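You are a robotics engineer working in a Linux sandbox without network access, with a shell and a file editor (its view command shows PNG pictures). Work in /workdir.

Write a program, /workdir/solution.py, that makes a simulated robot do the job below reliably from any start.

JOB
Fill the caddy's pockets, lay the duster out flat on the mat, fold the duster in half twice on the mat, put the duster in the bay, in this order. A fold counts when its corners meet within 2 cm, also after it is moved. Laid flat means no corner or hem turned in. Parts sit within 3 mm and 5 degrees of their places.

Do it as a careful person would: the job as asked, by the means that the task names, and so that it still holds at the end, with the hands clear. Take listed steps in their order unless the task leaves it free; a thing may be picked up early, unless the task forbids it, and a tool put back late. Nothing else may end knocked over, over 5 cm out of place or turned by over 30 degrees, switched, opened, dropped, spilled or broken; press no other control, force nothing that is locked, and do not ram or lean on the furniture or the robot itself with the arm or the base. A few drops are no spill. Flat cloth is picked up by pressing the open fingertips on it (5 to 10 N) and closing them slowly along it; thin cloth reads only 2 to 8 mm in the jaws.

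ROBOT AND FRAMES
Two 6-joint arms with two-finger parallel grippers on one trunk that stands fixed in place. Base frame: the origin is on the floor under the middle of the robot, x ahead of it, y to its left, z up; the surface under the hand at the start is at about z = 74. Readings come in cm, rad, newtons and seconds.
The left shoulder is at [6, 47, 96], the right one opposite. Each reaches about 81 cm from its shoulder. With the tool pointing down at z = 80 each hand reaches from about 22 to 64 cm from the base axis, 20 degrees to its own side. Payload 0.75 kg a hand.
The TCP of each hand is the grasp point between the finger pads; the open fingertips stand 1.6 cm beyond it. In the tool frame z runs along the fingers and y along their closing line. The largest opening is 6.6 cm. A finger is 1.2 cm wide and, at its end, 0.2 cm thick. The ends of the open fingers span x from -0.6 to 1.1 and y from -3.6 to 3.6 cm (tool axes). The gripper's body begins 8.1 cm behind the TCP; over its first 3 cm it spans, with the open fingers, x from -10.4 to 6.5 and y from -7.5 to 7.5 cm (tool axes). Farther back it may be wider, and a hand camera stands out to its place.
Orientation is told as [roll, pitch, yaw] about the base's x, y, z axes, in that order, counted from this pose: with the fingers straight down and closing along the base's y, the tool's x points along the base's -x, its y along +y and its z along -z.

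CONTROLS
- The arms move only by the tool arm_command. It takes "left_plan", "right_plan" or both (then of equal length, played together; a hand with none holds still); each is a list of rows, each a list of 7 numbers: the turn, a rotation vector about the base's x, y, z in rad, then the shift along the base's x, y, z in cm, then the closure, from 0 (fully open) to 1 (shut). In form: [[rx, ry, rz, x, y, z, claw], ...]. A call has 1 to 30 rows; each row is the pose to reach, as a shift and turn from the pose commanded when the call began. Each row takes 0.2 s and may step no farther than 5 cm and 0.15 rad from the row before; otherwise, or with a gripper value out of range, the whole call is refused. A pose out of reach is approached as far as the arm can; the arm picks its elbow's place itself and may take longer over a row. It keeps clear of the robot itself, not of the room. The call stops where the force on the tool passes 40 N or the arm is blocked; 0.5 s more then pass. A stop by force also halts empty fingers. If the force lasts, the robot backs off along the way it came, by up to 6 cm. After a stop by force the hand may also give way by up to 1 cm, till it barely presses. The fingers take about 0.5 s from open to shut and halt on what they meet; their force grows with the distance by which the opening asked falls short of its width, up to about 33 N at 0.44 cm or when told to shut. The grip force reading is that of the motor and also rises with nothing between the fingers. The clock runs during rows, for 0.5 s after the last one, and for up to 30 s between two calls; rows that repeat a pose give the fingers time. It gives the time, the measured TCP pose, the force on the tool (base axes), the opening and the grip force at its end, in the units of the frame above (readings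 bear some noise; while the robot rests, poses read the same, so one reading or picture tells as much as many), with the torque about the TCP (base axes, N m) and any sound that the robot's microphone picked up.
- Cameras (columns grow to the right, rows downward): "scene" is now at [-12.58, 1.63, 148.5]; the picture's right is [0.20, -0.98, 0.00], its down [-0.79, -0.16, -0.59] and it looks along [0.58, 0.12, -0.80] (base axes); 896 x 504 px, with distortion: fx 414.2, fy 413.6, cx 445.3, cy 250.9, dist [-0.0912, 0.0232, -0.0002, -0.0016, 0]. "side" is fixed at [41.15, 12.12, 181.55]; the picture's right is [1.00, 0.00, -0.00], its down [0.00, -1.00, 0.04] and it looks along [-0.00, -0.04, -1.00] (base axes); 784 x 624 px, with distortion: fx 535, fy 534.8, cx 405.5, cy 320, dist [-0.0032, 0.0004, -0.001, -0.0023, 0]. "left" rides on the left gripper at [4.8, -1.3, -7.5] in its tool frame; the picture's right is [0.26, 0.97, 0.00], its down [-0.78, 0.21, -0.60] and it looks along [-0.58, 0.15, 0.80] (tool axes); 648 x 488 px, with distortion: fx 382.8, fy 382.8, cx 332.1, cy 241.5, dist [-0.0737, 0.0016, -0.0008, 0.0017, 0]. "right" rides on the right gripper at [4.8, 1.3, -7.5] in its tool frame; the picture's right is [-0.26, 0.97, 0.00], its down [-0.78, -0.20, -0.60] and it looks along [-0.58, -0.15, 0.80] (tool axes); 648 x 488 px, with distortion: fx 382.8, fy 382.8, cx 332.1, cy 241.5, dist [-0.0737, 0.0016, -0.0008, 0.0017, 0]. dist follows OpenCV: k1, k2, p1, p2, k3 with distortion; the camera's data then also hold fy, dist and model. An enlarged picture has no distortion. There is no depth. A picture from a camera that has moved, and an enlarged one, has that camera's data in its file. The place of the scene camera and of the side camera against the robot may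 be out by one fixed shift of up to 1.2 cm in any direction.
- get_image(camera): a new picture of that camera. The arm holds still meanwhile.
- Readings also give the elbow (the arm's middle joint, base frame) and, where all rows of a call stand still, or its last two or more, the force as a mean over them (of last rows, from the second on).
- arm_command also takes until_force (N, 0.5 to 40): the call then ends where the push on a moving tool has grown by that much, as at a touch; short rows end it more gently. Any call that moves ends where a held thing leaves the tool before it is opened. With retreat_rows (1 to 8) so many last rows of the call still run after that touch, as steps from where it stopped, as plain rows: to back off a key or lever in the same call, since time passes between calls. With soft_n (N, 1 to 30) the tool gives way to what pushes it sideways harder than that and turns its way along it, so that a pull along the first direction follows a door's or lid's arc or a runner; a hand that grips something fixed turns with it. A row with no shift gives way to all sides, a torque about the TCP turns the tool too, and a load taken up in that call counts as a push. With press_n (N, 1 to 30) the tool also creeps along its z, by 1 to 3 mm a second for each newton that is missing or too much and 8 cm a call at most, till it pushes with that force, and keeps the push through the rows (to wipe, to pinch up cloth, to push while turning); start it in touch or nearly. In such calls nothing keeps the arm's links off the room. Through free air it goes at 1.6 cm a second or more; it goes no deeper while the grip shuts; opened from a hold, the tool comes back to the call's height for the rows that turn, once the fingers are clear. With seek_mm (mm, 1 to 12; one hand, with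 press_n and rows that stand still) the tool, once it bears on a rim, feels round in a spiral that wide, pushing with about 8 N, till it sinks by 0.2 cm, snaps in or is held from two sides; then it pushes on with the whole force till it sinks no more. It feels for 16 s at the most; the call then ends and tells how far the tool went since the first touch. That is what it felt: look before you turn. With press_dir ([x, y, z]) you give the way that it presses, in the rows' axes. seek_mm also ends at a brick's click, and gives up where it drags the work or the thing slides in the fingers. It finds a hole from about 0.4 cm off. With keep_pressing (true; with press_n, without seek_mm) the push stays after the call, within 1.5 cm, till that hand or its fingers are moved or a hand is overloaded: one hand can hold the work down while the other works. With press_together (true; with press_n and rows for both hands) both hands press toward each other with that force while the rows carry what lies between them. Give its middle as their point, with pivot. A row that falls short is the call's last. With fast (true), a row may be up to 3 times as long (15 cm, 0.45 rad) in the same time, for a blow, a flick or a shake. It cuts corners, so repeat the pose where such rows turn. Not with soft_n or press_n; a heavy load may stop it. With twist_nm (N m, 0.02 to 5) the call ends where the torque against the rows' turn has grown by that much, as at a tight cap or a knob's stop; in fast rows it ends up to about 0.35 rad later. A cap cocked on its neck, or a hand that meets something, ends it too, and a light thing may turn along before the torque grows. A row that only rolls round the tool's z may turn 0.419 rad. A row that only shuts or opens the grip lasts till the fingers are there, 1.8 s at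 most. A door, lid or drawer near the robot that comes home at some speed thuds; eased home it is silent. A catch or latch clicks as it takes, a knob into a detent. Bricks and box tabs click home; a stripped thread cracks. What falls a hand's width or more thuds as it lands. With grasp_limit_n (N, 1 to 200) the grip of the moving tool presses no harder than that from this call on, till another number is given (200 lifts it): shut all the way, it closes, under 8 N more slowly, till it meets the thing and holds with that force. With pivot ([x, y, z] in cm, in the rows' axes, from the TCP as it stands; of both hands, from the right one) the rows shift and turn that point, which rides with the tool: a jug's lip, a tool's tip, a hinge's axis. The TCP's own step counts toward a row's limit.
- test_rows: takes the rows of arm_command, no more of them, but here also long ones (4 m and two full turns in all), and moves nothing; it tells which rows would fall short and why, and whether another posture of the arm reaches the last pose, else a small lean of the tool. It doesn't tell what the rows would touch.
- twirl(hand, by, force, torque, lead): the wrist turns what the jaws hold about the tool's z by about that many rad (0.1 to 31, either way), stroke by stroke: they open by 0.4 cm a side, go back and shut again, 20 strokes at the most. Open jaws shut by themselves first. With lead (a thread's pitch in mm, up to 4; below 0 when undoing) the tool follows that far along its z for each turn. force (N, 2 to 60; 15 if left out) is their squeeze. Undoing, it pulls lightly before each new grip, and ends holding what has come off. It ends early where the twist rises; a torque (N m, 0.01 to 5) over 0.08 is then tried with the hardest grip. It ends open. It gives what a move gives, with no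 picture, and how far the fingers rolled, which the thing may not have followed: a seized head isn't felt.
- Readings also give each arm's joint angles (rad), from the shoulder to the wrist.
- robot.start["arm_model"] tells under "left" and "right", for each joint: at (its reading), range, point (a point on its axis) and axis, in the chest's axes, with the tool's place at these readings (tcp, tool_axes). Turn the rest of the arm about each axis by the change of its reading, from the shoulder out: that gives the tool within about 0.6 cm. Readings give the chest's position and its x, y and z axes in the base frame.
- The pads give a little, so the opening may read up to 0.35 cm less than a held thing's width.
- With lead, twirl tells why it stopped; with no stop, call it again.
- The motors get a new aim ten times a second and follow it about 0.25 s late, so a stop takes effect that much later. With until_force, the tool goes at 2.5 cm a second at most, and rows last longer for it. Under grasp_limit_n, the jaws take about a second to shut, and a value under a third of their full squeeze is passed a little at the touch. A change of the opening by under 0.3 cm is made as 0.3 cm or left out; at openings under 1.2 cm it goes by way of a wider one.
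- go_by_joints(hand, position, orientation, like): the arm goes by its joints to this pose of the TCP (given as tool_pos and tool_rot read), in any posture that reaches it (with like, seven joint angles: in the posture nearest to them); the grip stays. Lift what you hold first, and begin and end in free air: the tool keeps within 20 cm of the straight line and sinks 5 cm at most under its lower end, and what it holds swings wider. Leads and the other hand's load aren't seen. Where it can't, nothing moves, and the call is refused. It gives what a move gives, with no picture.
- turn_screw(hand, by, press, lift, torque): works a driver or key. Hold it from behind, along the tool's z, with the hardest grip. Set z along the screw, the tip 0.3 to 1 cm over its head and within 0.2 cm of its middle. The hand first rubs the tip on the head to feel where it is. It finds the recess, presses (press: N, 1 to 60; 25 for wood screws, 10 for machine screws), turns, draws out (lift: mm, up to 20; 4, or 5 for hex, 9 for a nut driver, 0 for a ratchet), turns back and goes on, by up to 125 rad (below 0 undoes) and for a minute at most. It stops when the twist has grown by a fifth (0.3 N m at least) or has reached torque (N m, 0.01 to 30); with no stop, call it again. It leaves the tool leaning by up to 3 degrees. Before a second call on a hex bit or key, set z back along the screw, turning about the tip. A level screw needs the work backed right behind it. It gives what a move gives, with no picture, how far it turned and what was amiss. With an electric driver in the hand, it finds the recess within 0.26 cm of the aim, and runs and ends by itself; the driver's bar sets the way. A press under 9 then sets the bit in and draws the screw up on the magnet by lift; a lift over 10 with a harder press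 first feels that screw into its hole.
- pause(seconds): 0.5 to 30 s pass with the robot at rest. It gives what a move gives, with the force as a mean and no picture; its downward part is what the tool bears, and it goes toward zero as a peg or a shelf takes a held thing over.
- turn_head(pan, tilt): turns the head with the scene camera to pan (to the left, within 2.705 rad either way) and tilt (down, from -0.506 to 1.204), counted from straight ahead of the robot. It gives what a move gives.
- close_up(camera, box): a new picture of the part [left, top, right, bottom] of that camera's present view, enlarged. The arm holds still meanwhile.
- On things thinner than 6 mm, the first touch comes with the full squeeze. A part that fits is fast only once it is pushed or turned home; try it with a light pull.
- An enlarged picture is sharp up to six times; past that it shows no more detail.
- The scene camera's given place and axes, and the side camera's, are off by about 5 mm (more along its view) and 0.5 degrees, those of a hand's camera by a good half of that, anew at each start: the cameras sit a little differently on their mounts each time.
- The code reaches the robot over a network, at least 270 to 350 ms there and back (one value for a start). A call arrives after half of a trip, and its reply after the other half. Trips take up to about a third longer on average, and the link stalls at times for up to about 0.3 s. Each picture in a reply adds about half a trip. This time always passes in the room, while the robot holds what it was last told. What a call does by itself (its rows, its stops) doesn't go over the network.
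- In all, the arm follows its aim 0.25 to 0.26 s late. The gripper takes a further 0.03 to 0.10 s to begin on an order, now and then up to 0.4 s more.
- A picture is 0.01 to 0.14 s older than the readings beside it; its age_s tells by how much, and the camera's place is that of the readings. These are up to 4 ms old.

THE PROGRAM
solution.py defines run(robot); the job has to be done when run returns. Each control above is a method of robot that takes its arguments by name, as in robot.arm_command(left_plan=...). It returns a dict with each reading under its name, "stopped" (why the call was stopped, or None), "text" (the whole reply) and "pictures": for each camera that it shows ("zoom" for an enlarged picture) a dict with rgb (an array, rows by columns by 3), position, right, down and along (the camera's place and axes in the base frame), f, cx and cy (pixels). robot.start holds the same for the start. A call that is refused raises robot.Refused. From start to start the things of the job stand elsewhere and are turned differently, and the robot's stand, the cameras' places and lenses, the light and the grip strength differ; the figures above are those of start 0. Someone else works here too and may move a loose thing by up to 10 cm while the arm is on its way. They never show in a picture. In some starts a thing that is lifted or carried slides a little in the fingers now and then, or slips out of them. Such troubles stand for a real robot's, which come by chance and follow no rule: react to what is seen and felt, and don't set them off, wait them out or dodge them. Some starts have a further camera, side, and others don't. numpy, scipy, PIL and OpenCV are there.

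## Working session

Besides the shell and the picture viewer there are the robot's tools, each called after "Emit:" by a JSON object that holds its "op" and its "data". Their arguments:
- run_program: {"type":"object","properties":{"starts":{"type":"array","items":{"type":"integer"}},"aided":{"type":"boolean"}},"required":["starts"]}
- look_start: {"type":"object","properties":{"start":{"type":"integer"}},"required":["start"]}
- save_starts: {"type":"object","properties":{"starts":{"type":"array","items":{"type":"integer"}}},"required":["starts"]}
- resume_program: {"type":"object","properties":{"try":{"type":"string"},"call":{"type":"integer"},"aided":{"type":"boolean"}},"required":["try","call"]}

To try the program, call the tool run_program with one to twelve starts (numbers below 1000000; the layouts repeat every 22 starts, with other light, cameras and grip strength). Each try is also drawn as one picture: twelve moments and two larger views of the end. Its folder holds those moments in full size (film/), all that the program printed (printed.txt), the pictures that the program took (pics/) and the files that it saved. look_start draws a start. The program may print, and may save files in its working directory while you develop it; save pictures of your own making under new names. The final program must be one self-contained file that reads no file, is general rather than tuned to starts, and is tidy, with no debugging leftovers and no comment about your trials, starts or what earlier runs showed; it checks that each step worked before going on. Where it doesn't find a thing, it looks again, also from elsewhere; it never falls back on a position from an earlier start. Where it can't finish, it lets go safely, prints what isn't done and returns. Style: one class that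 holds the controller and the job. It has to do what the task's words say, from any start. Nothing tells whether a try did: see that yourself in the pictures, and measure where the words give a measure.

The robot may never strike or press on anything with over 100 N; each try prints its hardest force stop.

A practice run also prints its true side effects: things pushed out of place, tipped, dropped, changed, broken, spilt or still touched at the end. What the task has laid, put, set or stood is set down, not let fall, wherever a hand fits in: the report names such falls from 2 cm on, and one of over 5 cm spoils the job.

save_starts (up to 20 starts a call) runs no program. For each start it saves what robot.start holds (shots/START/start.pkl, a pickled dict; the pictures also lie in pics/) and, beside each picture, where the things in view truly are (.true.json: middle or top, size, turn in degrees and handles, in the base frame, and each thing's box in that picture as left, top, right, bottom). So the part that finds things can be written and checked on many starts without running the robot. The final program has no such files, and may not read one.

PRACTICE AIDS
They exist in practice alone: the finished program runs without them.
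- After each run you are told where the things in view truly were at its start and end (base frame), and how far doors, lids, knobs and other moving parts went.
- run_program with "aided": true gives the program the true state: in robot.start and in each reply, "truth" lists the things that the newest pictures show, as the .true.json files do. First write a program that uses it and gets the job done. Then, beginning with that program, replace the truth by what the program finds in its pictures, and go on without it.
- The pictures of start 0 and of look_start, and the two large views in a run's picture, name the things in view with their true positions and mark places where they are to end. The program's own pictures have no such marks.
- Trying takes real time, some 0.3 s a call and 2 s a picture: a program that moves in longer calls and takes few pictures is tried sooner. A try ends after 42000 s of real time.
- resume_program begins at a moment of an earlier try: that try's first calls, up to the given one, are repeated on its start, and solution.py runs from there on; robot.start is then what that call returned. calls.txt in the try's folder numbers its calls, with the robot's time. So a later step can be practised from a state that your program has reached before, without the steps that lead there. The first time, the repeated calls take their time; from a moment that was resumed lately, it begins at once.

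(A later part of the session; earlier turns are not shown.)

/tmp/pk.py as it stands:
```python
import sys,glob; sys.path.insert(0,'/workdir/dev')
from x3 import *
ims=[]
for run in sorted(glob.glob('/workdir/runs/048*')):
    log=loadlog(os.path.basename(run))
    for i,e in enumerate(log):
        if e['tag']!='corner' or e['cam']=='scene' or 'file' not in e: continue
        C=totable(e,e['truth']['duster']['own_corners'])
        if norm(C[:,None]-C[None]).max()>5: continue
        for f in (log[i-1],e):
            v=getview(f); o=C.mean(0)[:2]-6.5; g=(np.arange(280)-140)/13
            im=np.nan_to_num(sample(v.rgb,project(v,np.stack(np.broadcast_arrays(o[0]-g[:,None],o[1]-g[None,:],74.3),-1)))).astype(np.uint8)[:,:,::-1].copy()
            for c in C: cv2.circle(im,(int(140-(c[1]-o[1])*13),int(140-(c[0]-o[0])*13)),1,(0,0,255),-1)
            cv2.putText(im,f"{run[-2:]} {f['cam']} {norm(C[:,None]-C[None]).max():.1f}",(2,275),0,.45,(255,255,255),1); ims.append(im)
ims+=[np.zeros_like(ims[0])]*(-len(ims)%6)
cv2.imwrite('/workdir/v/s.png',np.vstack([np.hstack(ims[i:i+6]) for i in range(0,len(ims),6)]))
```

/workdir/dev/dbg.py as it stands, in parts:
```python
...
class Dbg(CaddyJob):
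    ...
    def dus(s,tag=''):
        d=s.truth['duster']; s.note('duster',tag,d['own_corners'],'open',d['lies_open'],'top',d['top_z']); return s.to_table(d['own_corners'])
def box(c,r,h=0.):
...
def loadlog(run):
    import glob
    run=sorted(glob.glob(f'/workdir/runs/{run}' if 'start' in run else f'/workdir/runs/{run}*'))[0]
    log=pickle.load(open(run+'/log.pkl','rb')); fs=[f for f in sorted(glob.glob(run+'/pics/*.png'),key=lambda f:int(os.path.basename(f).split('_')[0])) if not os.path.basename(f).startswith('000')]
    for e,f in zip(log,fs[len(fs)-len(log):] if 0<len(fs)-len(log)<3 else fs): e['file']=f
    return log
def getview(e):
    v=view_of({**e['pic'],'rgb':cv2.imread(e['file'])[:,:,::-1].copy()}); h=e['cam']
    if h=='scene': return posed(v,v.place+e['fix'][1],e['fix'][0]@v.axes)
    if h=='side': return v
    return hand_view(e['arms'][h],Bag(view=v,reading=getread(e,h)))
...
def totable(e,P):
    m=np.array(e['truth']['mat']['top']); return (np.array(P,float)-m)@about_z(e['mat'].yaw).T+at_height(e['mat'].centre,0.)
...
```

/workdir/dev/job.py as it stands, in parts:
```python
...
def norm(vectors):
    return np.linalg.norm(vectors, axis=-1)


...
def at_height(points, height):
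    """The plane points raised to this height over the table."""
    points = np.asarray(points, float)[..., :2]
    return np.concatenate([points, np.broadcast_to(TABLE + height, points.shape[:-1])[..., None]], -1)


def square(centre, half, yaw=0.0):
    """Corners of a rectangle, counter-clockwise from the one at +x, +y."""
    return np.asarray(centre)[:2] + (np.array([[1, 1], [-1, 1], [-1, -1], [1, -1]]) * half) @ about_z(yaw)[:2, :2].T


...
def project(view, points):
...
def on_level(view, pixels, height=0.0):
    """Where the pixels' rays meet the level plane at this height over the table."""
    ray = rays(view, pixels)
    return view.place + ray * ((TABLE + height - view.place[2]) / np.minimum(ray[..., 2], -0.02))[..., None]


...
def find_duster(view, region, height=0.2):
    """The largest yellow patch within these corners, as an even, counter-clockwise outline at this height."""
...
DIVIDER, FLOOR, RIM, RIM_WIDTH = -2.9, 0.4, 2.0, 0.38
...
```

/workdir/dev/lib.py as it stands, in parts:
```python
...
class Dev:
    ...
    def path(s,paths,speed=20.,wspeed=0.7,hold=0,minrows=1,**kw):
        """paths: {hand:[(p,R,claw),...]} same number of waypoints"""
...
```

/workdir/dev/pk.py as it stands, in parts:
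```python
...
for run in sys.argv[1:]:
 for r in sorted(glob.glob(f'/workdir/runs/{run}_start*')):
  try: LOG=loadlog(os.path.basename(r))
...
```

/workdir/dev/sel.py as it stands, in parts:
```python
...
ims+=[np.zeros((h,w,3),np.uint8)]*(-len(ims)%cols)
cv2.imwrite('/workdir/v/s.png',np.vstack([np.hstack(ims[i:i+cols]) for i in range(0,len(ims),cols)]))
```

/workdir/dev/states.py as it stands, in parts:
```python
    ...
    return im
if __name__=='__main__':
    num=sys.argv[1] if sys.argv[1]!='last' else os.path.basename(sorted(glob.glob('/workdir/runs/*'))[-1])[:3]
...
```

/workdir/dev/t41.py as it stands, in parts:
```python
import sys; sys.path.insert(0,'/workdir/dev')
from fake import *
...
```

```bash
cd /workdir; time python3 dev/pk.py 048 052 2>&1 | tail -50; ls runs | sed 's/_start.*//' | uniq -c | tail -55 | tr '\n' ' '
```

```text
hand  1.4 1.2 D 16.01 W 12.70 notch 2.18 | Dc 14.79 V 3.94 W0 13.03 area 212 052_start16 425 fold2
hand  1.7 1.7 D 15.86 W 13.50 notch 1.09 | Dc 14.35 V 2.55 W0 14.70 area 217 052_start8 398 fold2
hand  2.0 2.0 D 15.41 W 14.68 notch 0.33 | Dc 15.75 V 0.09 W0 14.92 area 226 052_start5 276 bay
hand  2.1 2.1 D 16.17 W 12.54 notch 1.83 | Dc 14.23 V 3.61 W0 14.63 area 211 052_start0 488 fold2
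hand  2.4 2.4 D 16.05 W 13.44 notch 1.63 | Dc 14.84 V 2.79 W0 15.35 area 223 052_start10 330 fold2
hand  2.5 2.1 D 14.80 W 14.65 notch 1.00 | Dc 14.37 V 1.02 W0 15.06 area 215 052_start9 406 fold2
hand  2.5 2.4 D 15.76 W 15.42 notch 0.91 | Dc 15.50 V 0.00 W0 15.21 area 230 052_start8 434 bay
hand  2.6 2.5 D 15.58 W 14.56 notch 0.40 | Dc 14.83 V 1.32 W0 15.43 area 223 052_start1 495 fold2
hand  3.4 3.4 D 15.83 W 13.48 notch 0.69 | Dc 14.33 V 2.48 W0 14.51 area 215 052_start5 240 fold2
hand  3.7 3.0 D 15.70 W 14.91 notch 1.30 | Dc 16.24 V 0.39 W0 14.80 area 224 052_start9 635 bay
hand  4.3 4.0 D 15.07 W 15.10 notch 0.87 | Dc 14.61 V 0.41 W0 15.65 area 217 052_start9 600 fold2
hand  5.4 5.3 D 15.07 W 13.87 notch 0.88 | Dc 14.15 V 1.82 W0 14.58 area 212 052_start16 719 fold2
scene 1.4 1.2 D 16.06 W 14.12 notch 0.69 | Dc 15.83 V 1.25 W0 13.77 area 226 052_start16 423 fold2
scene 1.7 1.7 D 16.08 W 14.29 notch 0.52 | Dc 14.70 V 0.94 W0 14.92 area 221 052_start8 396 fold2
scene 2.1 2.1 D 16.41 W 13.70 notch 0.69 | Dc 14.96 V 1.18 W0 14.99 area 217 052_start0 486 fold2
scene 2.4 2.4 D 16.13 W 14.47 notch 1.20 | Dc 15.63 V 1.65 W0 14.80 area 237 052_start10 328 fold2
scene 2.5 2.1 D 14.45 W 15.24 notch 0.89 | Dc 14.40 V 0.06 W0 15.02 area 212 052_start9 404 fold2
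scene 2.6 2.5 D 15.76 W 16.76 notch 0.43 | Dc 16.10 V -1.13 W0 15.55 area 230 052_start1 493 fold2
scene 3.1 3.1 D 14.78 W 14.37 notch 0.90 | Dc 13.42 V 1.37 W0 14.77 area 211 052_start3 639 fold2
scene 3.4 3.4 D 16.24 W 12.99 notch 0.87 | Dc 14.13 V 2.46 W0 14.59 area 213 052_start5 238 fold2
scene 4.3 4.0 D 15.16 W 15.59 notch 0.66 | Dc 15.68 V -0.10 W0 15.41 area 227 052_start9 598 fold2
scene 5.4 5.3 D 14.90 W 15.75 notch 0.63 | Dc 15.68 V -0.11 W0 14.95 area 222 052_start16 717 fold2
scene 8.1 8.1 D 13.87 W 16.40 notch 1.14 | Dc 14.72 V -0.84 W0 15.98 area 209 052_start13 667 fold2
      1 041       1 042       1 043      12 044       1 045       1 046      12 047      12 048      12 049      12 050       1 051      12 052       1 053       1 054       1 055       1 056       1 057       1 058       1 059       1 060       1 061       1 062       1 063       1 064       1 065       1 066       1 067       1 068       1 069       1 070       1 071       1 072       1 073       1 074       1 075       1 076       1 077       1 078       1 079      12 080       1 081       1 082       1 083       1 084       1 085       1 086       1 087       1 088       1 089       1 090       1 091       1 092       1 093       1 094      12 095 
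real	0m2.203s
user	0m2.060s
sys	0m0.153s
```

```bash
cd /workdir; cat > dev/pv2.py <<'EOF'
"packets, rectified, with true corners"
import sys,glob; sys.path.insert(0,'/workdir/dev')
from dbg import *
def packets(runs,tags=('fold2','bay')):
  for run in runs:
    for r in sorted(glob.glob(f'/workdir/runs/{run}_start*')):
      try: LOG=loadlog(os.path.basename(r))
      except Exception: continue
      for e in LOG:
        if e.get('err',[''])[0] in tags and 'file' in e: e['run']=os.path.basename(r); yield e
def rect(e,half=11,S=27,h=.7,gain=True,c=None):
    C=totable(e,e['truth']['duster']['own_corners']); v=getview(e); H=h+(FLOOR if e['err'][0]=='bay' else 0)
    d=find_duster(v,square(C.mean(0)[:2],24),H); c=d.centre if c is None else c
    g=np.mgrid[half:-half:-1/S,half:-half:-1/S]; P=at_height(np.stack([g[0]+c[0],g[1]+c[1]],-1),H)
    px=project(v,P).astype(np.float32); im=cv2.remap(v.rgb[:,:,::-1].copy(),px[...,0],px[...,1],cv2.INTER_CUBIC)
    if gain:
        m=np.median(im[im.shape[0]//2-60:im.shape[0]//2+60,im.shape[1]//2-60:im.shape[1]//2+60].reshape(-1,3),0)
        im=np.clip((im.astype(float)-m*.55)/(m[1:].mean()*.6)*255,0,255).astype(np.uint8)
    o=np.argsort(C[:,2])
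    for k,col in zip(o,[(0,0,255),(255,0,255),(255,0,0),(0,160,0)]):
        q=on_level(v,project(v,C[k][None]),H)[0]; cv2.circle(im,(int((c[1]+half-q[1])*S),int((c[0]+half-q[0])*S)),5,col,1)
    sp=norm(C[:,None]-C[None]).max()
    cv2.putText(im,f"{e['run']} {e['n']} {e['cam']} {e['err'][0]} {sp:.1f} z"+' '.join('%.1f'%(z-74) for z in C[o,2]),(3,14),0,.5,(255,255,255),1)
    return im,sp
def sheet(ims,cols,name='/workdir/v/s.png'):
    ims=ims+[np.zeros_like(ims[0])]*(-len(ims)%cols); cv2.imwrite(name,np.vstack([np.hstack(ims[i:i+cols]) for i in range(0,len(ims),cols)]))
if __name__=='__main__':
    cam=sys.argv[1]; E=[e for e in packets(sys.argv[2].split(',')) if (e['cam']=='scene')==(cam=='scene')]
    R=sorted((rect(e) for e in E),key=lambda r:r[1]); a,b=map(int,sys.argv[3:5]); sheet([r[0] for r in R[a:b]],3); print(len(R))
EOF
python3 dev/pv2.py hand 048,052 0 6
```

```text
14
```

View /workdir/v/s.png

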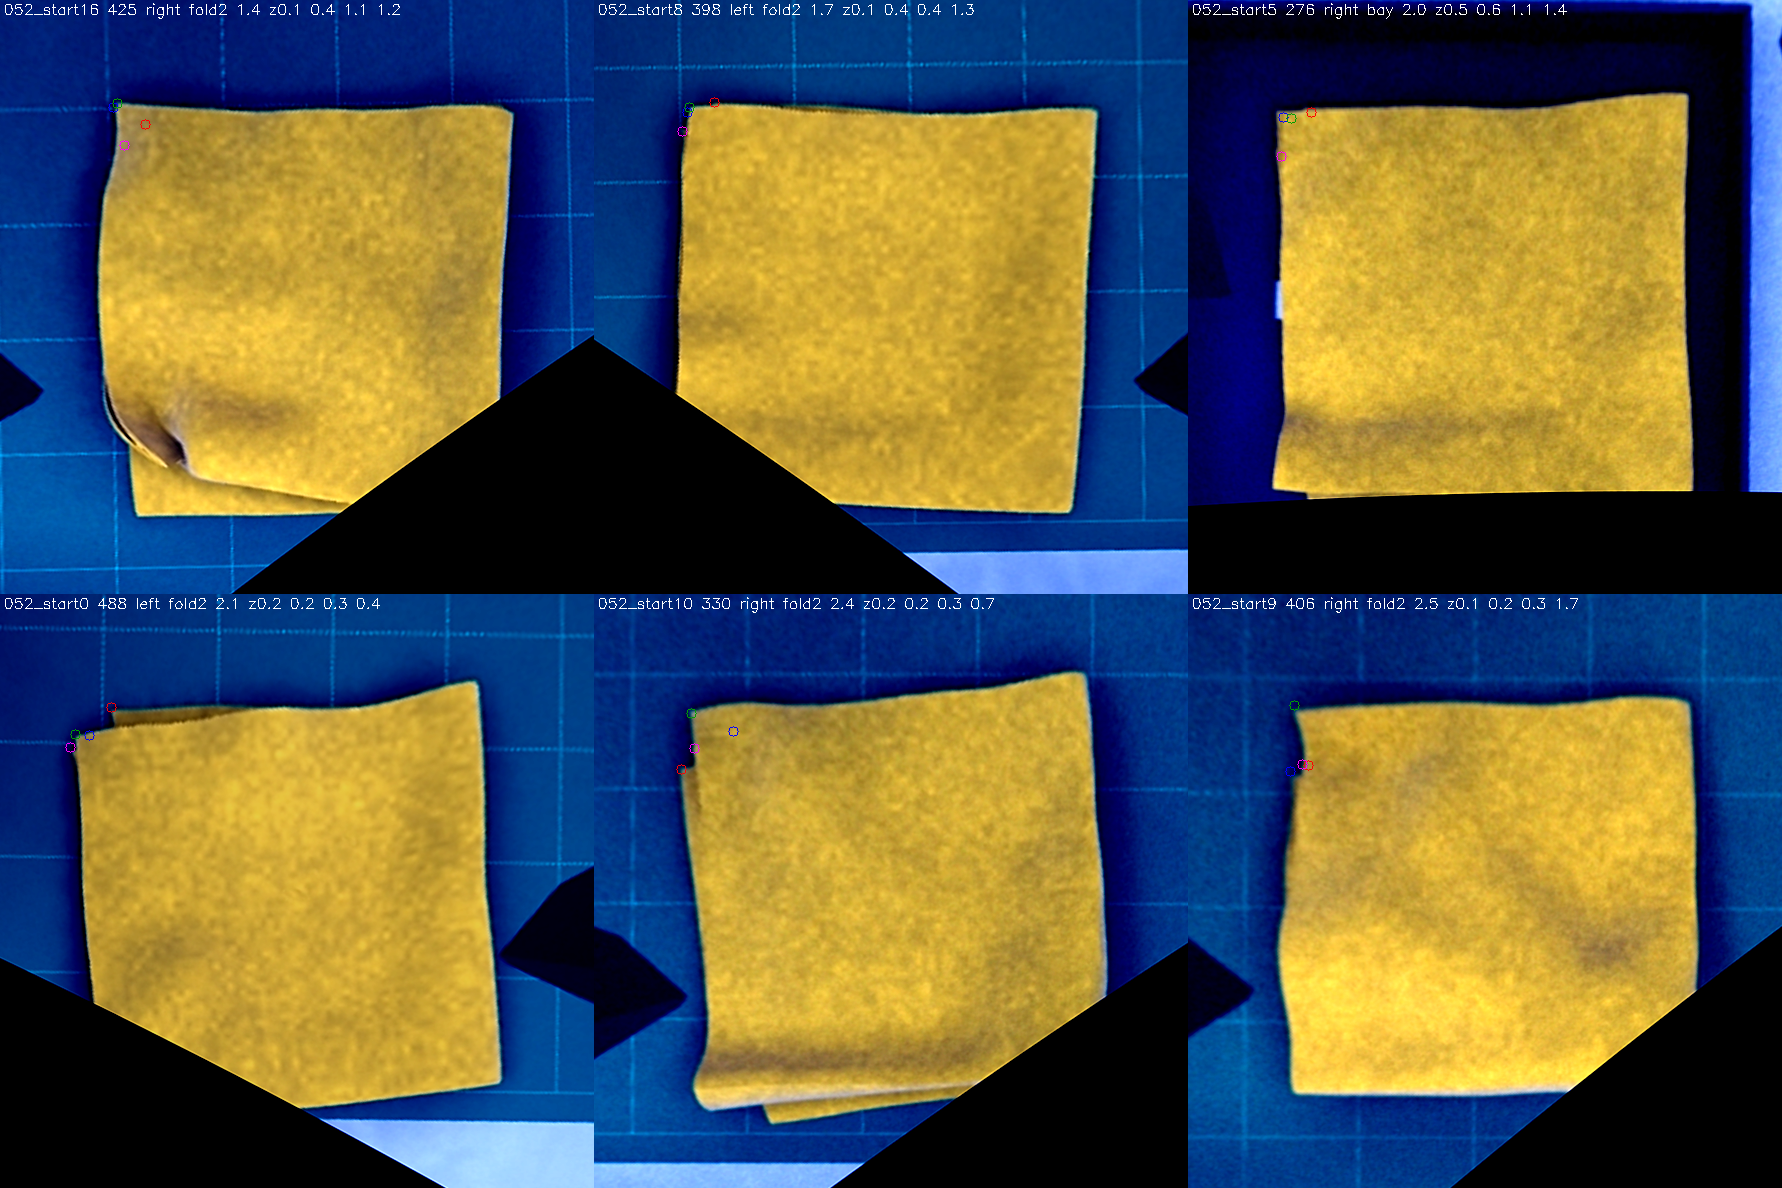

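```bash
cd /workdir; grep -n "def " dev/f_052.py | sed -n 28,70p; sed -n '/def fold_lengthwise/,/def prepare/p' dev/f_052.py
```

```text
254:    def spread(self, duster, hold, way, on_mat):
274:    def trail(self, duster, hand, pose):
288:    def bend_back(self, shape, corner):
311:    def open_further(self, duster, passes):
340:    def lay_flat(self):
353:    def has_time(self):
358:    def is_on_mat(self, shape):
361:    def first_fold_pinches(self, shape):
371:    def fold_lengthwise(self, poses):
383:    def lead_packet(self, hand, end, yaw, points, speed=10):
389:    def fold_across(self, strip, roll=0.6):
413:    def see_shape(self):
417:    def fold_twice(self):
433:    def bay_centre(self):
436:    def scoop(self, hand, packet, floor=0.0, along=0.0):
452:    def lay_in_bay(self, packet, height=7.0, roll=0.6, along=0.0):
461:    def see_in_bay(self):
469:    def is_stowed(self):
477:    def stow(self, shape):
491:    def prepare(self):
503:    def work(self):
    def fold_lengthwise(self, poses):
        """Hang the duster from its middle line and lay it down with the crease toward the robot."""
        if not self.pinch(poses):
            self.put_back(*SIDE)
            return
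        hold, end = Bag(facing=True), np.array([max(self.mat.centre[0] - 14, 34.0), self.work_centre()[1]])
        self.hang_between(hold, end + [19, 0], 15.5, speed=10, rest=3)
        self.lay_down(self.apart(hold, [(end + [back, 0], height)
                                        for back, height in ((14, 11.5), (8, 9.5), (1.5, 4.5), (0, 3.2), (0, 1.0))]), 10)
        self.let_go(SIDE, np.array([-3.5, 0]))
        self.laid = [end + [0, side * hold.width / 2] for side in (1, -1)]

    def lead_packet(self, hand, end, yaw, points, speed=10):
        """Lead the packet by its crease toward an end, through points (distance before it, height, roll)."""
        left = across(toward(yaw))
        self.lay_down({hand: [(end + back * left, height, tool_axes(yaw, 0.0, roll), -SIDE[hand] * left)
                              for back, height, roll in points]}, speed)

    def fold_across(self, strip, roll=0.6):
        """Fold the strip in half toward the caddy.

        A pinch takes only the upper layer, except at the crease. So a ridge is raised there first;
        it runs across both layers, and the fingers then close on it at the strip's middle.
        """
        hand, middle = LEFT if strip.centre[1] > 3 else RIGHT, strip.corners.mean(0)
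        crease = strip.corners[1:3].mean(0) + 1.2 * toward(strip.yaw)
        crease = self.stance(hand, at_height(crease, 0.3), strip.yaw, gap=6.5)
        ridge = self.stance(hand, at_height(middle, 0.45), strip.yaw)
        if not (crease and ridge and self.pinch({hand: crease}, 6.5, middle)):
            self.park(hand)
            return
        self.travel({hand: [(crease[0] + 4 * UP,), (crease[0] + 0.5 * UP,), (None, None, 2.0), (crease[0] + 6 * UP,)]}, speed=7)
        self.straddle(hand, ridge, 4.5)
        if self.opening(hand) < 0.32:
            self.put_back(hand)
            return
        end = np.maximum(self.mat.centre - [9.5, 7], [37, 6 if hand == LEFT else -30])
        self.carry({hand: [(middle, 11.0, ridge[1]), (end + [0, 22], 16.0, tool_axes(0.0), (0, -SIDE[hand]))]}, speed=10, rest=3)
        self.lead_packet(hand, end, 0.0, ((19, 12.5, 0.3 * roll), (7, 8.5, 0.7 * roll), (1.5, 3.4, roll), (0, 1.2, roll)))
        self.let_go([hand], np.array([0, -3.5]))
        self.laid = [end + [side * CLOTH / 4, 0] for side in (1, -1)]

    def see_shape(self):
        duster = self.see_duster()
        return duster and duster.shape

    def fold_twice(self):
        """Lay the duster flat and fold it, beginning anew where a fold goes wrong. The packet's shape, or None."""
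        for poses in iter(self.lay_flat, None):
            self.fold_lengthwise(poses)
            shape = self.see_shape()
            for _ in range(3):
                if not (shape and is_strip(shape) and self.is_on_mat(shape)):
                    break
                self.fold_across(shape)
                shape = self.see_shape()
                if shape and is_packet(shape) and self.is_on_mat(shape):
                    return shape
        return None

    # ------------------------------------------------------------ stowing

    def bay_centre(self):
        return placed(self.caddy, [BAY_MIDDLE, 0, 0])[:2]

    def scoop(self, hand, packet, floor=0.0, along=0.0):
        """Grip all layers of the packet at its last crease: one finger slides under it as the two close."""
        inward = across(toward(packet.yaw))
        spot = packet.corners[2:].mean(0) + 1.45 * inward + (along - 0.4) * toward(packet.yaw)
        pose = self.stance(hand, at_height(spot, floor + 0.25), packet.yaw, roll=0.11)
        if pose is None:
            return False
        self.come_down({hand: pose}, 4.5)
        self.correct({hand: pose}, 0.5)
        self.gather({hand: level(2.25 * inward)})
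        self.take_up([hand])
        if self.opening(hand) < 0.32:
            self.put_back(hand)
            return False
        return True

    def lay_in_bay(self, packet, height=7.0, roll=0.6, along=0.0):
        """Lead the packet low over the bench, so that its layers keep together, and into the bay."""
        yaw, start = heading(self.caddy[1][:, 0]), self.tip(RIGHT)[:2]
        end = self.bay_centre() - 4.3 * across(toward(yaw)) + (along - 0.4) * toward(yaw)
        self.carry({RIGHT: [(start + [0.2 * (end[0] - start[0]), -3], 4.0, tool_axes(packet.yaw, 0.0, roll / 2), (0, 1)),
                            ([end[0], max(start[1] - 14, end[1] + 25)], height - 1, tool_axes(yaw, 0.0, roll), (0, 1))]}, speed=10)
        self.lead_packet(RIGHT, end, yaw, ((20, height, roll), (height + 1, height, roll), (2.5, 4.6, roll), (0, 1.7, roll)), 9)
        self.let_go([RIGHT], -2.0 * across(toward(yaw)))

    def see_in_bay(self):
        """The duster in the bay as the hand's camera shows it, or None."""
        bay, yaw = self.bay_centre(), heading(self.caddy[1][:, 0])
        self.move(RIGHT, *self.viewpoint(RIGHT, bay), FULL_GAP, speed=22, rest=3)
        duster = find_duster(self.glance(RIGHT), square(bay + toward(yaw), BAY_HALF + 2, yaw), FLOOR + 0.4)
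        self.park(RIGHT)
        return duster

    def is_stowed(self):
        """Whether the folded duster lies within the bay."""
        duster = self.see_in_bay()
        if duster is None:
            return False
        over = np.abs((duster.outline - self.bay_centre()) @ self.caddy[1][:2, :2]) - BAY_HALF
        return over.max() < 0.5 and is_packet(duster.shape)

    def stow(self, shape):
        """Put the packet in the bay, taking it up again while it stays folded. True once it lies there."""
        for _ in range(4):
            if self.locate_caddy() and self.scoop(RIGHT, shape):
                self.lay_in_bay(shape)
                if self.is_stowed():
                    return True
            shape = self.see_shape()
            if not (shape and is_packet(shape)):
                break
        return False

    # ------------------------------------------------------------ the whole job

    def prepare(self):
```

```bash
cd /workdir; for r in runs/052_start* runs/048_start*; do grep -H -E "ERR|GRIP|SCOOP|FOLD" $r/log.txt | sed 's/runs\///; s/\/log.txt:/ /' ; done | cut -c1-170 | head -120
```

```text
052_start0 [450|p59|t1038|r3989] FOLD1
052_start0 [465|p60|t1073|r4187] ERR fold1 [-0.6  -0.09  0.  ] [-0.9   0.01  0.  ] top 1.9
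052_start0 [465|p60|t1073|r4187] FOLD2 0.6
052_start0 [486|p63|t1118|r4389] ERR fold2 max 2.1 top 2.7 | inL [-0.01 -0.5  -0.1 ] | inR [-0.4   0.21 -0.2 ] | outR [ 1.08 -1.32 -0.2 ]
052_start0 [495|p64|t1141|r4451] SCOOP left True
052_start0 [502|p66|t1152|r4498] ERR tidy max 2.1 top 3.1 | inL [ 0.21  0.9  -0.2 ] | inR [-0.18  1.4  -0.3 ] | outR [ 1.3  -0.12 -0.3 ]
052_start0 [516|p68|t1184|r4610] SCOOP right False
052_start0 [630|p75|t1489|r6346] FOLD1
052_start0 [645|p76|t1526|r6508] ERR fold1 [-1.09  0.42 -0.1 ] [-2.04 -2.87  0.4 ] top 2.5
052_start1 [457|p56|t1034|r4038] FOLD1
052_start1 [472|p57|t1070|r4221] ERR fold1 [-0.9  -0.41  0.  ] [-0.69 -0.91  0.  ] top 2.0
052_start1 [472|p57|t1070|r4221] FOLD2 0.9
052_start1 [493|p60|t1120|r4444] ERR fold2 max 2.6 top 2.8 | inL [-1.4   0.49  0.3 ] | inR [-1.6  -0.01  0.  ] | outR [-0.88 -2.01  0.1 ]
052_start1 [506|p61|t1152|r4561] SCOOP left False
052_start1 [508|p63|t1152|r4564] ERR tidy max 2.5 top 2.9 | inL [-1.11  1.79  0.3 ] | inR [-1.21  1.39 -0.1 ] | outR [-0.6 -0.6  0. ]
052_start1 [522|p65|t1185|r4663] SCOOP right False
052_start10 [289|p44|t647|r2014] FOLD1
052_start10 [304|p45|t683|r2204] ERR fold1 [-1.1  0.  -0.1] [-0.9 -0.5  0.1] top 1.9
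052_start10 [304|p45|t683|r2204] FOLD2 0.6
052_start10 [328|p48|t749|r2594] ERR fold2 max 2.4 top 2.8 | inL [-1.9  0.6 -0.5] | inR [-1.1  0.1 -0.5] | outR [-0.5 -1.4 -0.4]
052_start10 [337|p49|t771|r2656] SCOOP right True
052_start10 [344|p51|t782|r2709] ERR tidy max 3.2 top 3.2 | inL [-2.9  1.3 -0.5] | inR [-2.2  1.1 -0.6] | outR [-1.5 -0.4 -0.5]
052_start10 [355|p53|t810|r2798] SCOOP right True
052_start10 [363|p54|t826|r2890] ERR bay max 4.2 top 3.5 | inL [-3.5  2.2  0.4] | inR [-2.6  2.3  0.3] | outR [-2.2  1.4  0.2]
052_start10 [373|p55|t856|r3065] SCOOP right True
052_start10 [383|p57|t879|r3199] ERR back max 4.7 top 2.5 | inL [-3.2  3.4  0.2] | inR [-1.7  3.   0. ] | outR [-1.7  2.4  0. ]
052_start10 [392|p58|t900|r3257] SCOOP right True
052_start10 [399|p60|t912|r3326] ERR tidy max 5.5 top 2.4 | inL [-3.1  4.6  0.1] | inR [-1.6  4.4 -0.1] | outR [-1.5  4.2 -0.1]
052_start13 [405|p51|t879|r3405] FOLD1
052_start13 [420|p52|t932|r3667] ERR fold1 [-0.31  1.6  -1.9 ] [ 0.1 -0.2 -1.2] top 2.0
052_start13 [420|p52|t932|r3667] FOLD2 0.9
052_start13 [435|p53|t972|r3826] ERR still strip [ 0.19  1.4  -1.7 ] [ 0.2 -0.3 -1. ] top 5.3
052_start13 [631|p64|t1411|r5965] FOLD1
052_start13 [646|p65|t1446|r6147] ERR fold1 [-1.2   0.19 -0.4 ] [-0.19 -1.3  -2.5 ] top 2.7
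052_start13 [646|p65|t1446|r6147] FOLD2 0.6
052_start13 [667|p68|t1490|r6513] ERR fold2 max 8.1 top 3.1 | inL [-0.4 -0.4  0. ] | inR [-2.8   0.38  0.  ] | outR [-6.27 -5.14  0.  ]
052_start14 [347|p51|t781|r2798] FOLD1
052_start14 [366|p52|t836|r3069] ERR fold1 [-3.4  3.3 -1.6] [-0.7  1.4 -1. ] top 1.9
052_start14 [423|p56|t956|r3632] FOLD1
052_start14 [442|p57|t1002|r3807] ERR fold1 [-5.2  2.   0.6] [-1.5  2.3  0. ] top 2.3
052_start14 [700|p72|t1569|r6360] FOLD1
052_start14 [714|p73|t1612|r6602] ERR fold1 [-1.   0.9  1. ] [-1.9 -0.   0. ] top 1.8
052_start16 [304|p51|t699|r2296] FOLD1
052_start16 [318|p52|t733|r2433] ERR fold1 [-1.2  -0.02 -0.1 ] [-1.1   0.18  0.  ] top 2.8
052_start16 [318|p52|t733|r2433] FOLD2 0.9
052_start16 [333|p53|t774|r2611] ERR still strip [-2.32  0.96  0.8 ] [-1.97 -1.64  0.  ] top 3.7
052_start16 [386|p57|t888|r3171] FOLD1
052_start16 [401|p58|t929|r3383] ERR fold1 [ 0.2  0.  -0.2] [-0.49 -0.41 -1.  ] top 2.1
052_start16 [401|p58|t929|r3383] FOLD2 0.6
052_start16 [423|p61|t975|r3587] ERR fold2 max 1.4 top 2.5 | inL [-0.1  0.2 -0.1] | inR [-1.2   0.08 -0.8 ] | outR [-0.29 -0.61 -1.1 ]
052_start16 [433|p62|t999|r3664] SCOOP right True
052_start16 [440|p64|t1010|r3726] ERR tidy max 2.2 top 2.7 | inL [ 1.67  1.33 -0.2 ] | inR [ 1.07  1.52 -0.5 ] | outR [ 1.58  1.03 -1.1 ]
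052_start16 [454|p66|t1040|r3814] SCOOP right False
052_start16 [601|p75|t1370|r5447] FOLD1
052_start16 [622|p76|t1419|r5657] ERR fold1 [-3.85  2.43 -0.8 ] [-2.93 -3.76  0.  ] top 3.8
052_start16 [682|p80|t1556|r6466] FOLD1
052_start16 [696|p81|t1590|r6657] ERR fold1 [-0.58 -1.11 -0.6 ] [-0.68 -0.91  0.  ] top 2.4
052_start16 [696|p81|t1590|r6657] FOLD2 0.9
052_start16 [717|p84|t1640|r6919] ERR fold2 max 5.4 top 3.4 | inL [-1.71  0.57 -0.9 ] | inR [-0.59 -0.51 -0.9 ] | outR [-4.76 -2.29 -0.9 ]
052_start3 [600|p67|t1390|r5300] FOLD1
052_start3 [615|p68|t1426|r5446] ERR fold1 [-0.3  0.1 -0.2] [-1.4  -0.41 -0.2 ] top 2.6
052_start3 [615|p68|t1426|r5446] FOLD2 0.6
052_start3 [639|p71|t1522|r6012] ERR fold2 max 3.1 top 3.4 | inL [-0.6  0.6 -0.2] | inR [-1.    0.19 -0.3 ] | outR [-1.88 -2.21 -0.3 ]
052_start3 [651|p72|t1554|r6145] SCOOP left False
052_start3 [653|p74|t1554|r6149] ERR tidy max 3.4 top 3.1 | inL [-0.51  0.8  -0.2 ] | inR [-1.    0.49 -0.3 ] | outR [-2.18 -2.22 -0.3 ]
052_start3 [667|p76|t1588|r6237] SCOOP right False
052_start5 [201|p48|t435|r1077] FOLD1
052_start5 [216|p49|t470|r1216] ERR fold1 [-0.7  0.4 -0.1] [-1.4  -0.49  0.  ] top 2.1
052_start5 [216|p49|t470|r1216] FOLD2 0.9
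052_start5 [238|p52|t522|r1422] ERR fold2 max 3.4 top 2.7 | inL [ 0.1  0.5 -0.8] | inR [-2.41 -1.59 -1.3 ] | outR [ 0.99 -1.4  -1.3 ]
052_start5 [247|p53|t545|r1480] SCOOP left True
052_start5 [254|p55|t556|r1525] ERR tidy max 3.4 top 2.8 | inL [ 0.1  0.7 -0.8] | inR [-2.61 -1.29 -1.2 ] | outR [ 0.79 -1.3  -1.2 ]
052_start5 [265|p57|t582|r1592] SCOOP right True
052_start5 [274|p58|t600|r1682] ERR bay max 2.0 top 3.1 | inL [ 0.2  0.4 -0.3] | inR [-1.   0.6 -0.8] | outR [ 0.7 -0.5 -0.9]
052_start5 [277|p59|t607|r1693] SCOOP right False
052_start6 [253|p44|t548|r1552] FOLD1
052_start6 [267|p45|t583|r1700] ERR fold1 [-0.   0.5 -1.5] [-1.1 -0.   0. ] top 1.9
052_start6 [267|p45|t583|r1700] FOLD2 0.6
052_start6 [284|p46|t633|r1967] ERR still strip [ 0.3  0.3 -1.6] [-0.7 -0.4 -0.1] top 3.8
052_start6 [336|p50|t750|r2499] FOLD1
052_start6 [350|p51|t783|r2673] ERR fold1 [-0.7  0.7 -0.2] [-1.5  0.1 -0.2] top 2.0
052_start6 [350|p51|t783|r2673] FOLD2 0.9
052_start6 [366|p52|t831|r2863] ERR still strip [-0.1  1.1 -0.4] [-1.9  -1.81 -0.4 ] top 4.6
052_start6 [458|p58|t1033|r3806] FOLD1
052_start6 [472|p59|t1067|r3927] ERR fold1 [-0.4 -1.1  0. ] [-2.4  -1.71 -1.6 ] top 2.8
052_start6 [509|p62|t1144|r4339] FOLD1
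052_start6 [524|p63|t1180|r4490] ERR fold1 [-0.9  0.9  0. ] [-0.3 -0.  -1.1] top 3.5
052_start6 [524|p63|t1180|r4490] FOLD2 0.6
052_start6 [539|p64|t1225|r4700] ERR still strip [-0.8  0.8  0. ] [-0.2  0.1 -1. ] top 3.8
052_start6 [592|p68|t1349|r5322] FOLD1
052_start6 [606|p69|t1383|r5480] ERR fold1 [-1.3 -0.  -0.1] [ 0.  -0.3 -0.9] top 3.2
052_start6 [606|p69|t1383|r5480] FOLD2 0.9
052_start6 [621|p70|t1426|r5697] ERR still strip [-2.2   1.19 -0.2 ] [-0.3 -1.2 -0.8] top 5.6
052_start6 [658|p73|t1514|r6274] FOLD1
052_start6 [672|p74|t1548|r6436] ERR fold1 [-0.8 -0.8 -0.1] [-2.2  -0.71 -0.7 ] top 1.9
052_start6 [672|p74|t1548|r6436] FOLD2 0.6
052_start6 [688|p75|t1586|r6634] ERR still strip [-1.9   1.29  0.  ] [-1.79 -2.7  -0.7 ] top 4.9
052_start8 [359|p49|t832|r3004] FOLD1
052_start8 [373|p50|t867|r3194] ERR fold1 [-0.   0.3 -0.9] [-0.6   0.09 -0.9 ] top 1.9
052_start8 [373|p50|t867|r3194] FOLD2 0.6
052_start8 [396|p53|t921|r3476] ERR fold2 max 1.7 top 2.4 | inL [ 0.2  0.1 -0.9] | inR [-0.5   0.29 -0.9 ] | outR [ 0.71 -0.89 -1.2 ]
052_start8 [405|p54|t943|r3536] SCOOP right True
052_start8 [413|p56|t957|r3595] ERR tidy max 1.7 top 2.3 | inL [ 0.3  0.4 -0.8] | inR [-0.41  0.5  -0.8 ] | outR [ 1.   -0.39 -1.2 ]
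052_start8 [423|p58|t980|r3670] SCOOP right True
052_start8 [432|p59|t997|r3743] ERR bay max 2.5 top 3.7 | inL [-0.22  2.   -0.8 ] | inR [-0.73  2.29 -0.8 ] | outR [ 0.39  1.2  -1.2 ]
052_start8 [444|p60|t1022|r3832] SCOOP right False
052_start9 [227|p43|t468|r1307] FOLD1
052_start9 [242|p44|t502|r1407] ERR fold1 [-1.9  -0.19  0.  ] [-1.5  -0.19  0.  ] top 2.0
052_start9 [242|p44|t502|r1407] FOLD2 0.9
052_start9 [257|p45|t541|r1544] ERR still strip [-1.7  -0.59  0.  ] [-2.   -0.29  0.  ] top 4.1
052_start9 [369|p52|t789|r2797] FOLD1
052_start9 [383|p53|t821|r2953] ERR fold1 [-0.2 -0.1 -1.7] [-0.5  0.2  0.1] top 2.1
052_start9 [383|p53|t821|r2953] FOLD2 0.6
052_start9 [404|p56|t864|r3190] ERR fold2 max 2.5 top 3.8 | inL [-1.9   0.81 -1.4 ] | inR [-1.6   0.41 -1.5 ] | outR [-1.6   0.21 -1.6 ]
052_start9 [415|p57|t890|r3277] SCOOP right True
052_start9 [422|p59|t901|r3349] ERR tidy max 2.9 top 3.5 | inL [-1.79  1.91 -1.1 ] | inR [-1.69  1.81 -1.5 ] | outR [-1.69  1.71 -1.6 ]
052_start9 [436|p61|t931|r3455] SCOOP right False
052_start9 [563|p68|t1216|r4890] FOLD1
052_start9 [577|p69|t1253|r5059] ERR fold1 [-1.2  0.8 -1.1] [-0.5  0.5 -0.9] top 1.9
052_start9 [577|p69|t1253|r5059] FOLD2 0.9
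```

```bash
cd /workdir; for r in runs/080_start* runs/095_start*; do grep -H -E "ERR fold1|strip [0-9]" $r/log.txt | sed 's/runs\///; s/\/log.txt:/ /' ; done | cut -c1-150; for r in runs/08[1-9]_* runs/09[0-4]_*; do echo $r $(head -c 150 $r/log.txt | head -1) ; done; ls runs/094*
```

```text
080_start0 [272|p54|t616|r2046] ERR fold1 [-4.03 -2.04 -1.4 ] [-1.32 -1.18 -1.6 ] top 2.6
080_start0 [272|p54|t616|r2046]   strip 4.7 (False, True)
080_start0 [459|p66|t1052|r4507] ERR fold1 [-0.69  0.51 -0.7 ] [ 0.59 -1.01 -2.6 ] top 2.7
080_start0 [459|p66|t1052|r4507]   strip 2.8 (True, True)
080_start0 [543|p72|t1247|r5628] ERR fold1 [-0.81 -0.49 -0.1 ] [-0.41 -0.79 -1.4 ] top 2.0
080_start0 [543|p72|t1247|r5628]   strip 1.7 (True, True)
080_start1 [372|p52|t853|r3943] ERR fold1 [-2.08 -2.52  0.  ] [-0.59 -1.9  -1.2 ] top 1.8
080_start1 [372|p52|t853|r3943]   strip 3.3 (False, True)
080_start1 [459|p59|t1048|r5174] ERR fold1 [-1.2  -0.11  0.  ] [-0.99 -1.71 -1.5 ] top 2.1
080_start1 [459|p59|t1048|r5174]   strip 2.5 (False, True)
080_start1 [580|p67|t1316|r6363] ERR fold1 [-0.79 -1.11  0.  ] [-6.8  -0.45 -0.2 ] top 2.2
080_start1 [580|p67|t1316|r6363]   strip 6.8 (False, True)
080_start10 [495|p59|t1161|r5899] ERR fold1 [-0.9  1.1 -0.2] [-0.7 -0.3 -1. ] top 3.2
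080_start10 [495|p59|t1161|r5899]   strip 1.4 (False, True)
080_start13 [214|p43|t445|r1722] ERR fold1 [-0.1 -0.1 -0.2] [-1.   -0.71 -0.3 ] top 1.9
080_start13 [214|p43|t445|r1722]   strip 1.3 (True, True)
080_start13 [338|p57|t752|r3068] ERR fold1 [-0.8   0.09 -0.2 ] [-1.3  -0.21 -0.1 ] top 2.0
080_start13 [338|p57|t752|r3068]   strip 1.3 (True, True)
080_start13 [442|p71|t996|r4514] ERR fold1 [-0.21  1.1  -1.1 ] [ 0.3  0.  -1.4] top 1.6
080_start13 [442|p71|t996|r4514]   strip 1.6 (True, True)
080_start13 [563|p84|t1280|r5959] ERR fold1 [-1.31  0.79  0.4 ] [-0.8  -0.01 -0.2 ] top 1.9
080_start13 [563|p84|t1280|r5959]   strip 1.6 (True, True)
080_start14 [250|p44|t578|r2122] ERR fold1 [-1.2  0.4  0.1] [-0.7 -0.1 -0.2] top 2.0
080_start14 [250|p44|t578|r2122]   strip 1.3 (True, True)
080_start14 [419|p61|t969|r4363] ERR fold1 [-4.5 -2.6 -0.4] [-2.1  1.   0. ] top 3.2
080_start14 [419|p61|t969|r4363]   strip 5.2 (False, True)
080_start14 [458|p64|t1058|r4920] ERR fold1 [-1.2  0.4 -0.4] [-0.9 -0.  -0.2] top 2.0
080_start14 [458|p64|t1058|r4920]   strip 1.3 (True, True)
080_start16 [471|p59|t1036|r4951] ERR fold1 [-3.11  0.74  0.  ] [ 0.8  -0.18 -1.7 ] top 1.8
080_start16 [471|p59|t1036|r4951]   strip 3.2 (False, True)
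080_start16 [516|p63|t1140|r5527] ERR fold1 [-2.81  0.45  0.  ] [-0.59 -0.61 -1.1 ] top 1.9
080_start16 [516|p63|t1140|r5527]   strip 2.8 (False, True)
080_start5 [258|p47|t568|r1968] ERR fold1 [-0.2  1.   0.1] [ 0.7 -0.7 -1.6] top 1.7
080_start5 [258|p47|t568|r1968]   strip 1.9 (True, True)
080_start6 [335|p48|t744|r3206] ERR fold1 [ 0.6  1.5 -1.6] [-0.6  0.8  0. ] top 2.1
080_start6 [335|p48|t744|r3206]   strip 2.3 (True, True)
080_start7 [574|p109|t1409|r5562] ERR fold1 [-0.5 -0.2 -0.3] [ 0.9  -0.31 -1.3 ] top 1.9
080_start7 [574|p109|t1409|r5562]   strip 1.6 (True, True)
080_start8 [411|p65|t904|r3581] ERR fold1 [-0.91  0.79 -0.3 ] [-0.31  0.7  -0.5 ] top 2.0
080_start8 [411|p65|t904|r3581]   strip 1.2 (True, True)
080_start9 [247|p45|t518|r1915] ERR fold1 [-0.3  0.1 -0.1] [-0.3  0.1 -0.1] top 0.9
080_start9 [247|p45|t518|r1915]   strip 0.3 (False, True)
095_start0 [354|p57|t828|r2802] ERR fold1 [-0.73  4.81 -1.  ] [ 4.23  2.04 -0.3 ] top 2.2
095_start0 [354|p57|t828|r2802]   strip 4.9 (False, True)
095_start0 [513|p68|t1193|r4204] ERR fold1 [-1.29  0.42  0.  ] [-0.52 -1.09 -2.2 ] top 2.3
095_start0 [513|p68|t1193|r4204]   strip 1.4 (True, True)
095_start1 [217|p43|t490|r1376] ERR fold1 [-1.61  0.89  0.  ] [-5.23  4.46  1.5 ] top 3.8
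095_start1 [217|p43|t490|r1376]   strip 6.9 (False, True)
095_start1 [525|p61|t1196|r4155] ERR fold1 [-1.19 -0.81 -0.2 ] [-1.79 -0.71  0.1 ] top 3.1
095_start1 [525|p61|t1196|r4155]   strip 1.9 (False, True)
095_start13 [254|p44|t569|r1990] ERR fold1 [ 0.7  0.1 -1.3] [-1.19 -1.21  0.  ] top 2.9
095_start13 [254|p44|t569|r1990]   strip 1.7 (False, True)
095_start13 [459|p62|t1079|r4049] ERR fold1 [-1.23  3.79  0.  ] [-0.6 -0.5 -0.1] top 3.4
095_start13 [459|p62|t1079|r4049]   strip 4.0 (False, True)
095_start14 [228|p40|t513|r1581] ERR fold1 [ 0.  -0.2 -0.7] [-0.5 -1.6 -1.5] top 2.6
095_start14 [228|p40|t513|r1581]   strip 1.7 (False, True)
095_start14 [267|p44|t603|r1939] ERR fold1 [ 3.1 -2.   0. ] [-0.8 -2.5 -1. ] top 2.6
095_start14 [267|p44|t603|r1939]   strip 3.7 (False, True)
095_start14 [305|p47|t700|r2363] ERR fold1 [ 3.1 -2.4  0. ] [-0.6 -3.2 -1.8] top 2.0
095_start14 [305|p47|t700|r2363]   strip 3.9 (False, True)
095_start14 [364|p52|t835|r2841] ERR fold1 [ 1.  -3.3  0. ] [-5.5 -3.6 -0.9] top 2.5
095_start14 [364|p52|t835|r2841]   strip 6.6 (False, True)
095_start14 [468|p58|t1071|r3722] ERR fold1 [ 2.4 -1.1  0. ] [ 0.2 -1.6 -1.1] top 1.8
095_start14 [468|p58|t1071|r3722]   strip 2.6 (False, True)
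095_start3 [208|p43|t465|r1285] ERR fold1 [-0.8  -0.51 -0.1 ] [-1.09 -0.71  0.  ] top 1.9
095_start3 [208|p43|t465|r1285]   strip 1.3 (True, True)
095_start3 [434|p61|t1011|r3356] ERR fold1 [-10.9   -0.29  -0.2 ] [-4.3   0.57  0.  ] top 3.4
095_start3 [434|p61|t1011|r3356]   strip 10.9 (False, True)
095_start5 [211|p45|t472|r1394] ERR fold1 [ 1.59 -3.21 -0.3 ] [-3.41 -3.19  0.  ] top 1.8
095_start5 [211|p45|t472|r1394]   strip 4.7 (False, False)
095_start5 [324|p53|t742|r2436] ERR fold1 [ 2.7   0.99 -1.5 ] [-1.  -1.  -0.4] top 3.3
095_start5 [324|p53|t742|r2436]   strip 2.9 (False, True)
095_start6 [204|p43|t467|r1419] ERR fold1 [-0.9  0.6  0. ] [-1.7  0.8  0. ] top 3.5
095_start6 [204|p43|t467|r1419]   strip 1.9 (False, True)
095_start6 [367|p54|t875|r3035] ERR fold1 [ 0.2 -1.4  0. ] [ 0.3 -1.3 -1.4] top 2.7
095_start6 [367|p54|t875|r3035]   strip 1.4 (False, False)
095_start6 [406|p58|t976|r3345] ERR fold1 [ 1.71 -1.9   0.  ] [ 0.01 -2.4  -0.4 ] top 3.6
095_start6 [406|p58|t976|r3345]   strip 2.5 (False, True)
095_start6 [445|p62|t1063|r3683] ERR fold1 [-0.7  0.2  0. ] [-0.7 -0.4 -1.2] top 1.9
095_start6 [445|p62|t1063|r3683]   strip 0.8 (True, True)
095_start7 [335|p52|t760|r2583] ERR fold1 [-1.82 -2.69  0.  ] [-0.81 -1.29 -0.1 ] top 2.7
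095_start7 [335|p52|t760|r2583]   strip 3.2 (False, True)
095_start7 [543|p68|t1221|r4485] ERR fold1 [-4.71 -0.97  0.  ] [-1.89  0.91 -0.1 ] top 2.2
095_start7 [543|p68|t1221|r4485]   strip 4.8 (False, True)
095_start8 [201|p42|t447|r1372] ERR fold1 [ 0.81 -0.99 -0.5 ] [-0.98 -1.31  0.5 ] top 1.9
095_start8 [201|p42|t447|r1372]   strip 1.6 (False, True)
095_start8 [376|p56|t872|r3211] ERR fold1 [-0.02  1.7  -1.5 ] [-1.1   0.29  0.  ] top 2.0
095_start8 [376|p56|t872|r3211]   strip 1.7 (False, True)
095_start8 [527|p69|t1244|r4698] ERR fold1 [-1.05  3.89 -1.1 ] [-1.19 -1.11  0.7 ] top 3.2
095_start8 [527|p69|t1244|r4698]   strip 4.0 (False, True)
095_start9 [234|p44|t505|r1739] ERR fold1 [-0.6 -0.8 -0.4] [-2.3  -0.49  0.  ] top 2.1
095_start9 [234|p44|t505|r1739]   strip 2.4 (False, True)
runs/081_start13 [1|p1|t445|r2] LOOK 0.49 at [-4.1 1.82] [14.01 29.85 14.1 30.13] 0 [0.56 0.24 0.13 0.78] 0.63 0.03 true 0.49 top 1.9 [29.0, 1.3, 29.6, 0.2, 29.7, 2
runs/082_start13 [1|p1|t445|r2] LOOK 0.49 at [-4.1 1.82] [14.01 29.86 14.11 30.13] 0 [0.59 0.26 0.15 0.79] 0.64 0.03 true 0.49 top 1.9 [29.0, 1.3, 29.6, 0.2, 29.7, 2
runs/083_start13 [0|p0|t446|r0] variant 0 1798700929.83764
runs/084_start13 [0|p0|t446|r0] variant 1 1798701197.8237815
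runs/085_start13 [1|p1|t445|r2] LOOK 0.49 at [-4.1 1.82] [14.01 29.86 14.11 30.13] 0 [0.59 0.26 0.15 0.79] 0.64 0.03 true 0.49 top 1.9 [29.0, 1.3, 29.6, 0.2, 29.7, 2
runs/086_start13 [1|p1|t445|r3] LOOK 0.49 at [-4.1 1.82] [14.01 29.86 14.11 30.13] 0 [0.59 0.26 0.15 0.79] 0.64 0.03 true 0.49 top 1.9 [29.0, 1.3, 29.6, 0.2, 29.7, 2
runs/087_start13 [1|p1|t445|r2] LOOK 0.49 at [-4.1 1.82] [14.01 29.86 14.11 30.13] 0 [0.59 0.26 0.15 0.79] 0.64 0.03 true 0.49 top 1.9 [29.0, 1.3, 29.6, 0.2, 29.7, 2
runs/088_start13 [1|p1|t445|r2] LOOK 0.49 at [-4.1 1.82] [14.01 29.86 14.11 30.13] 0 [0.59 0.26 0.15 0.79] 0.64 0.03 true 0.49 top 1.9 [29.0, 1.3, 29.6, 0.2, 29.7, 2
runs/089_start13 [1|p1|t445|r3] LOOK 0.49 at [-4.1 1.82] [14.01 29.86 14.11 30.13] 0 [0.59 0.26 0.15 0.79] 0.64 0.03 true 0.49 top 1.9 [29.0, 1.3, 29.6, 0.2, 29.7, 2
runs/090_start13 [1|p1|t445|r1] LOOK 0.49 at [-4.1 1.82] [14.01 29.86 14.11 30.13] 0 [0.57 0.25 0.16 0.79] 0.64 0.03 true 0.49 top 1.9 [29.0, 1.3, 29.6, 0.2, 29.7, 2
runs/091_start13 [1|p1|t445|r3] LOOK 0.49 at [-4.1 1.82] [14.01 29.86 14.11 30.13] 0 [0.59 0.26 0.15 0.79] 0.64 0.03 true 0.49 top 1.9 [29.0, 1.3, 29.6, 0.2, 29.7, 2
runs/092_start13 [1|p1|t445|r2] LOOK 0.49 at [-4.1 1.82] [14.01 29.86 14.11 30.13] 0 [0.59 0.26 0.15 0.79] 0.64 0.03 true 0.49 top 1.9 [29.0, 1.3, 29.6, 0.2, 29.7, 2
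runs/093_start13 [1|p1|t445|r2] LOOK 0.49 at [-4.1 1.82] [14.01 29.86 14.11 30.13] 0 [0.59 0.26 0.15 0.79] 0.64 0.03 true 0.49 top 1.9 [29.0, 1.3, 29.6, 0.2, 29.7, 2
runs/094_start9 [3|p0|t9|r14] [0.581, 0.604, 0.0, 0.915, -0.07, 1.016, -1.162]
calls.txt
film
film.png
log.pkl
log.txt
pics
printed.txt
solution.py
```

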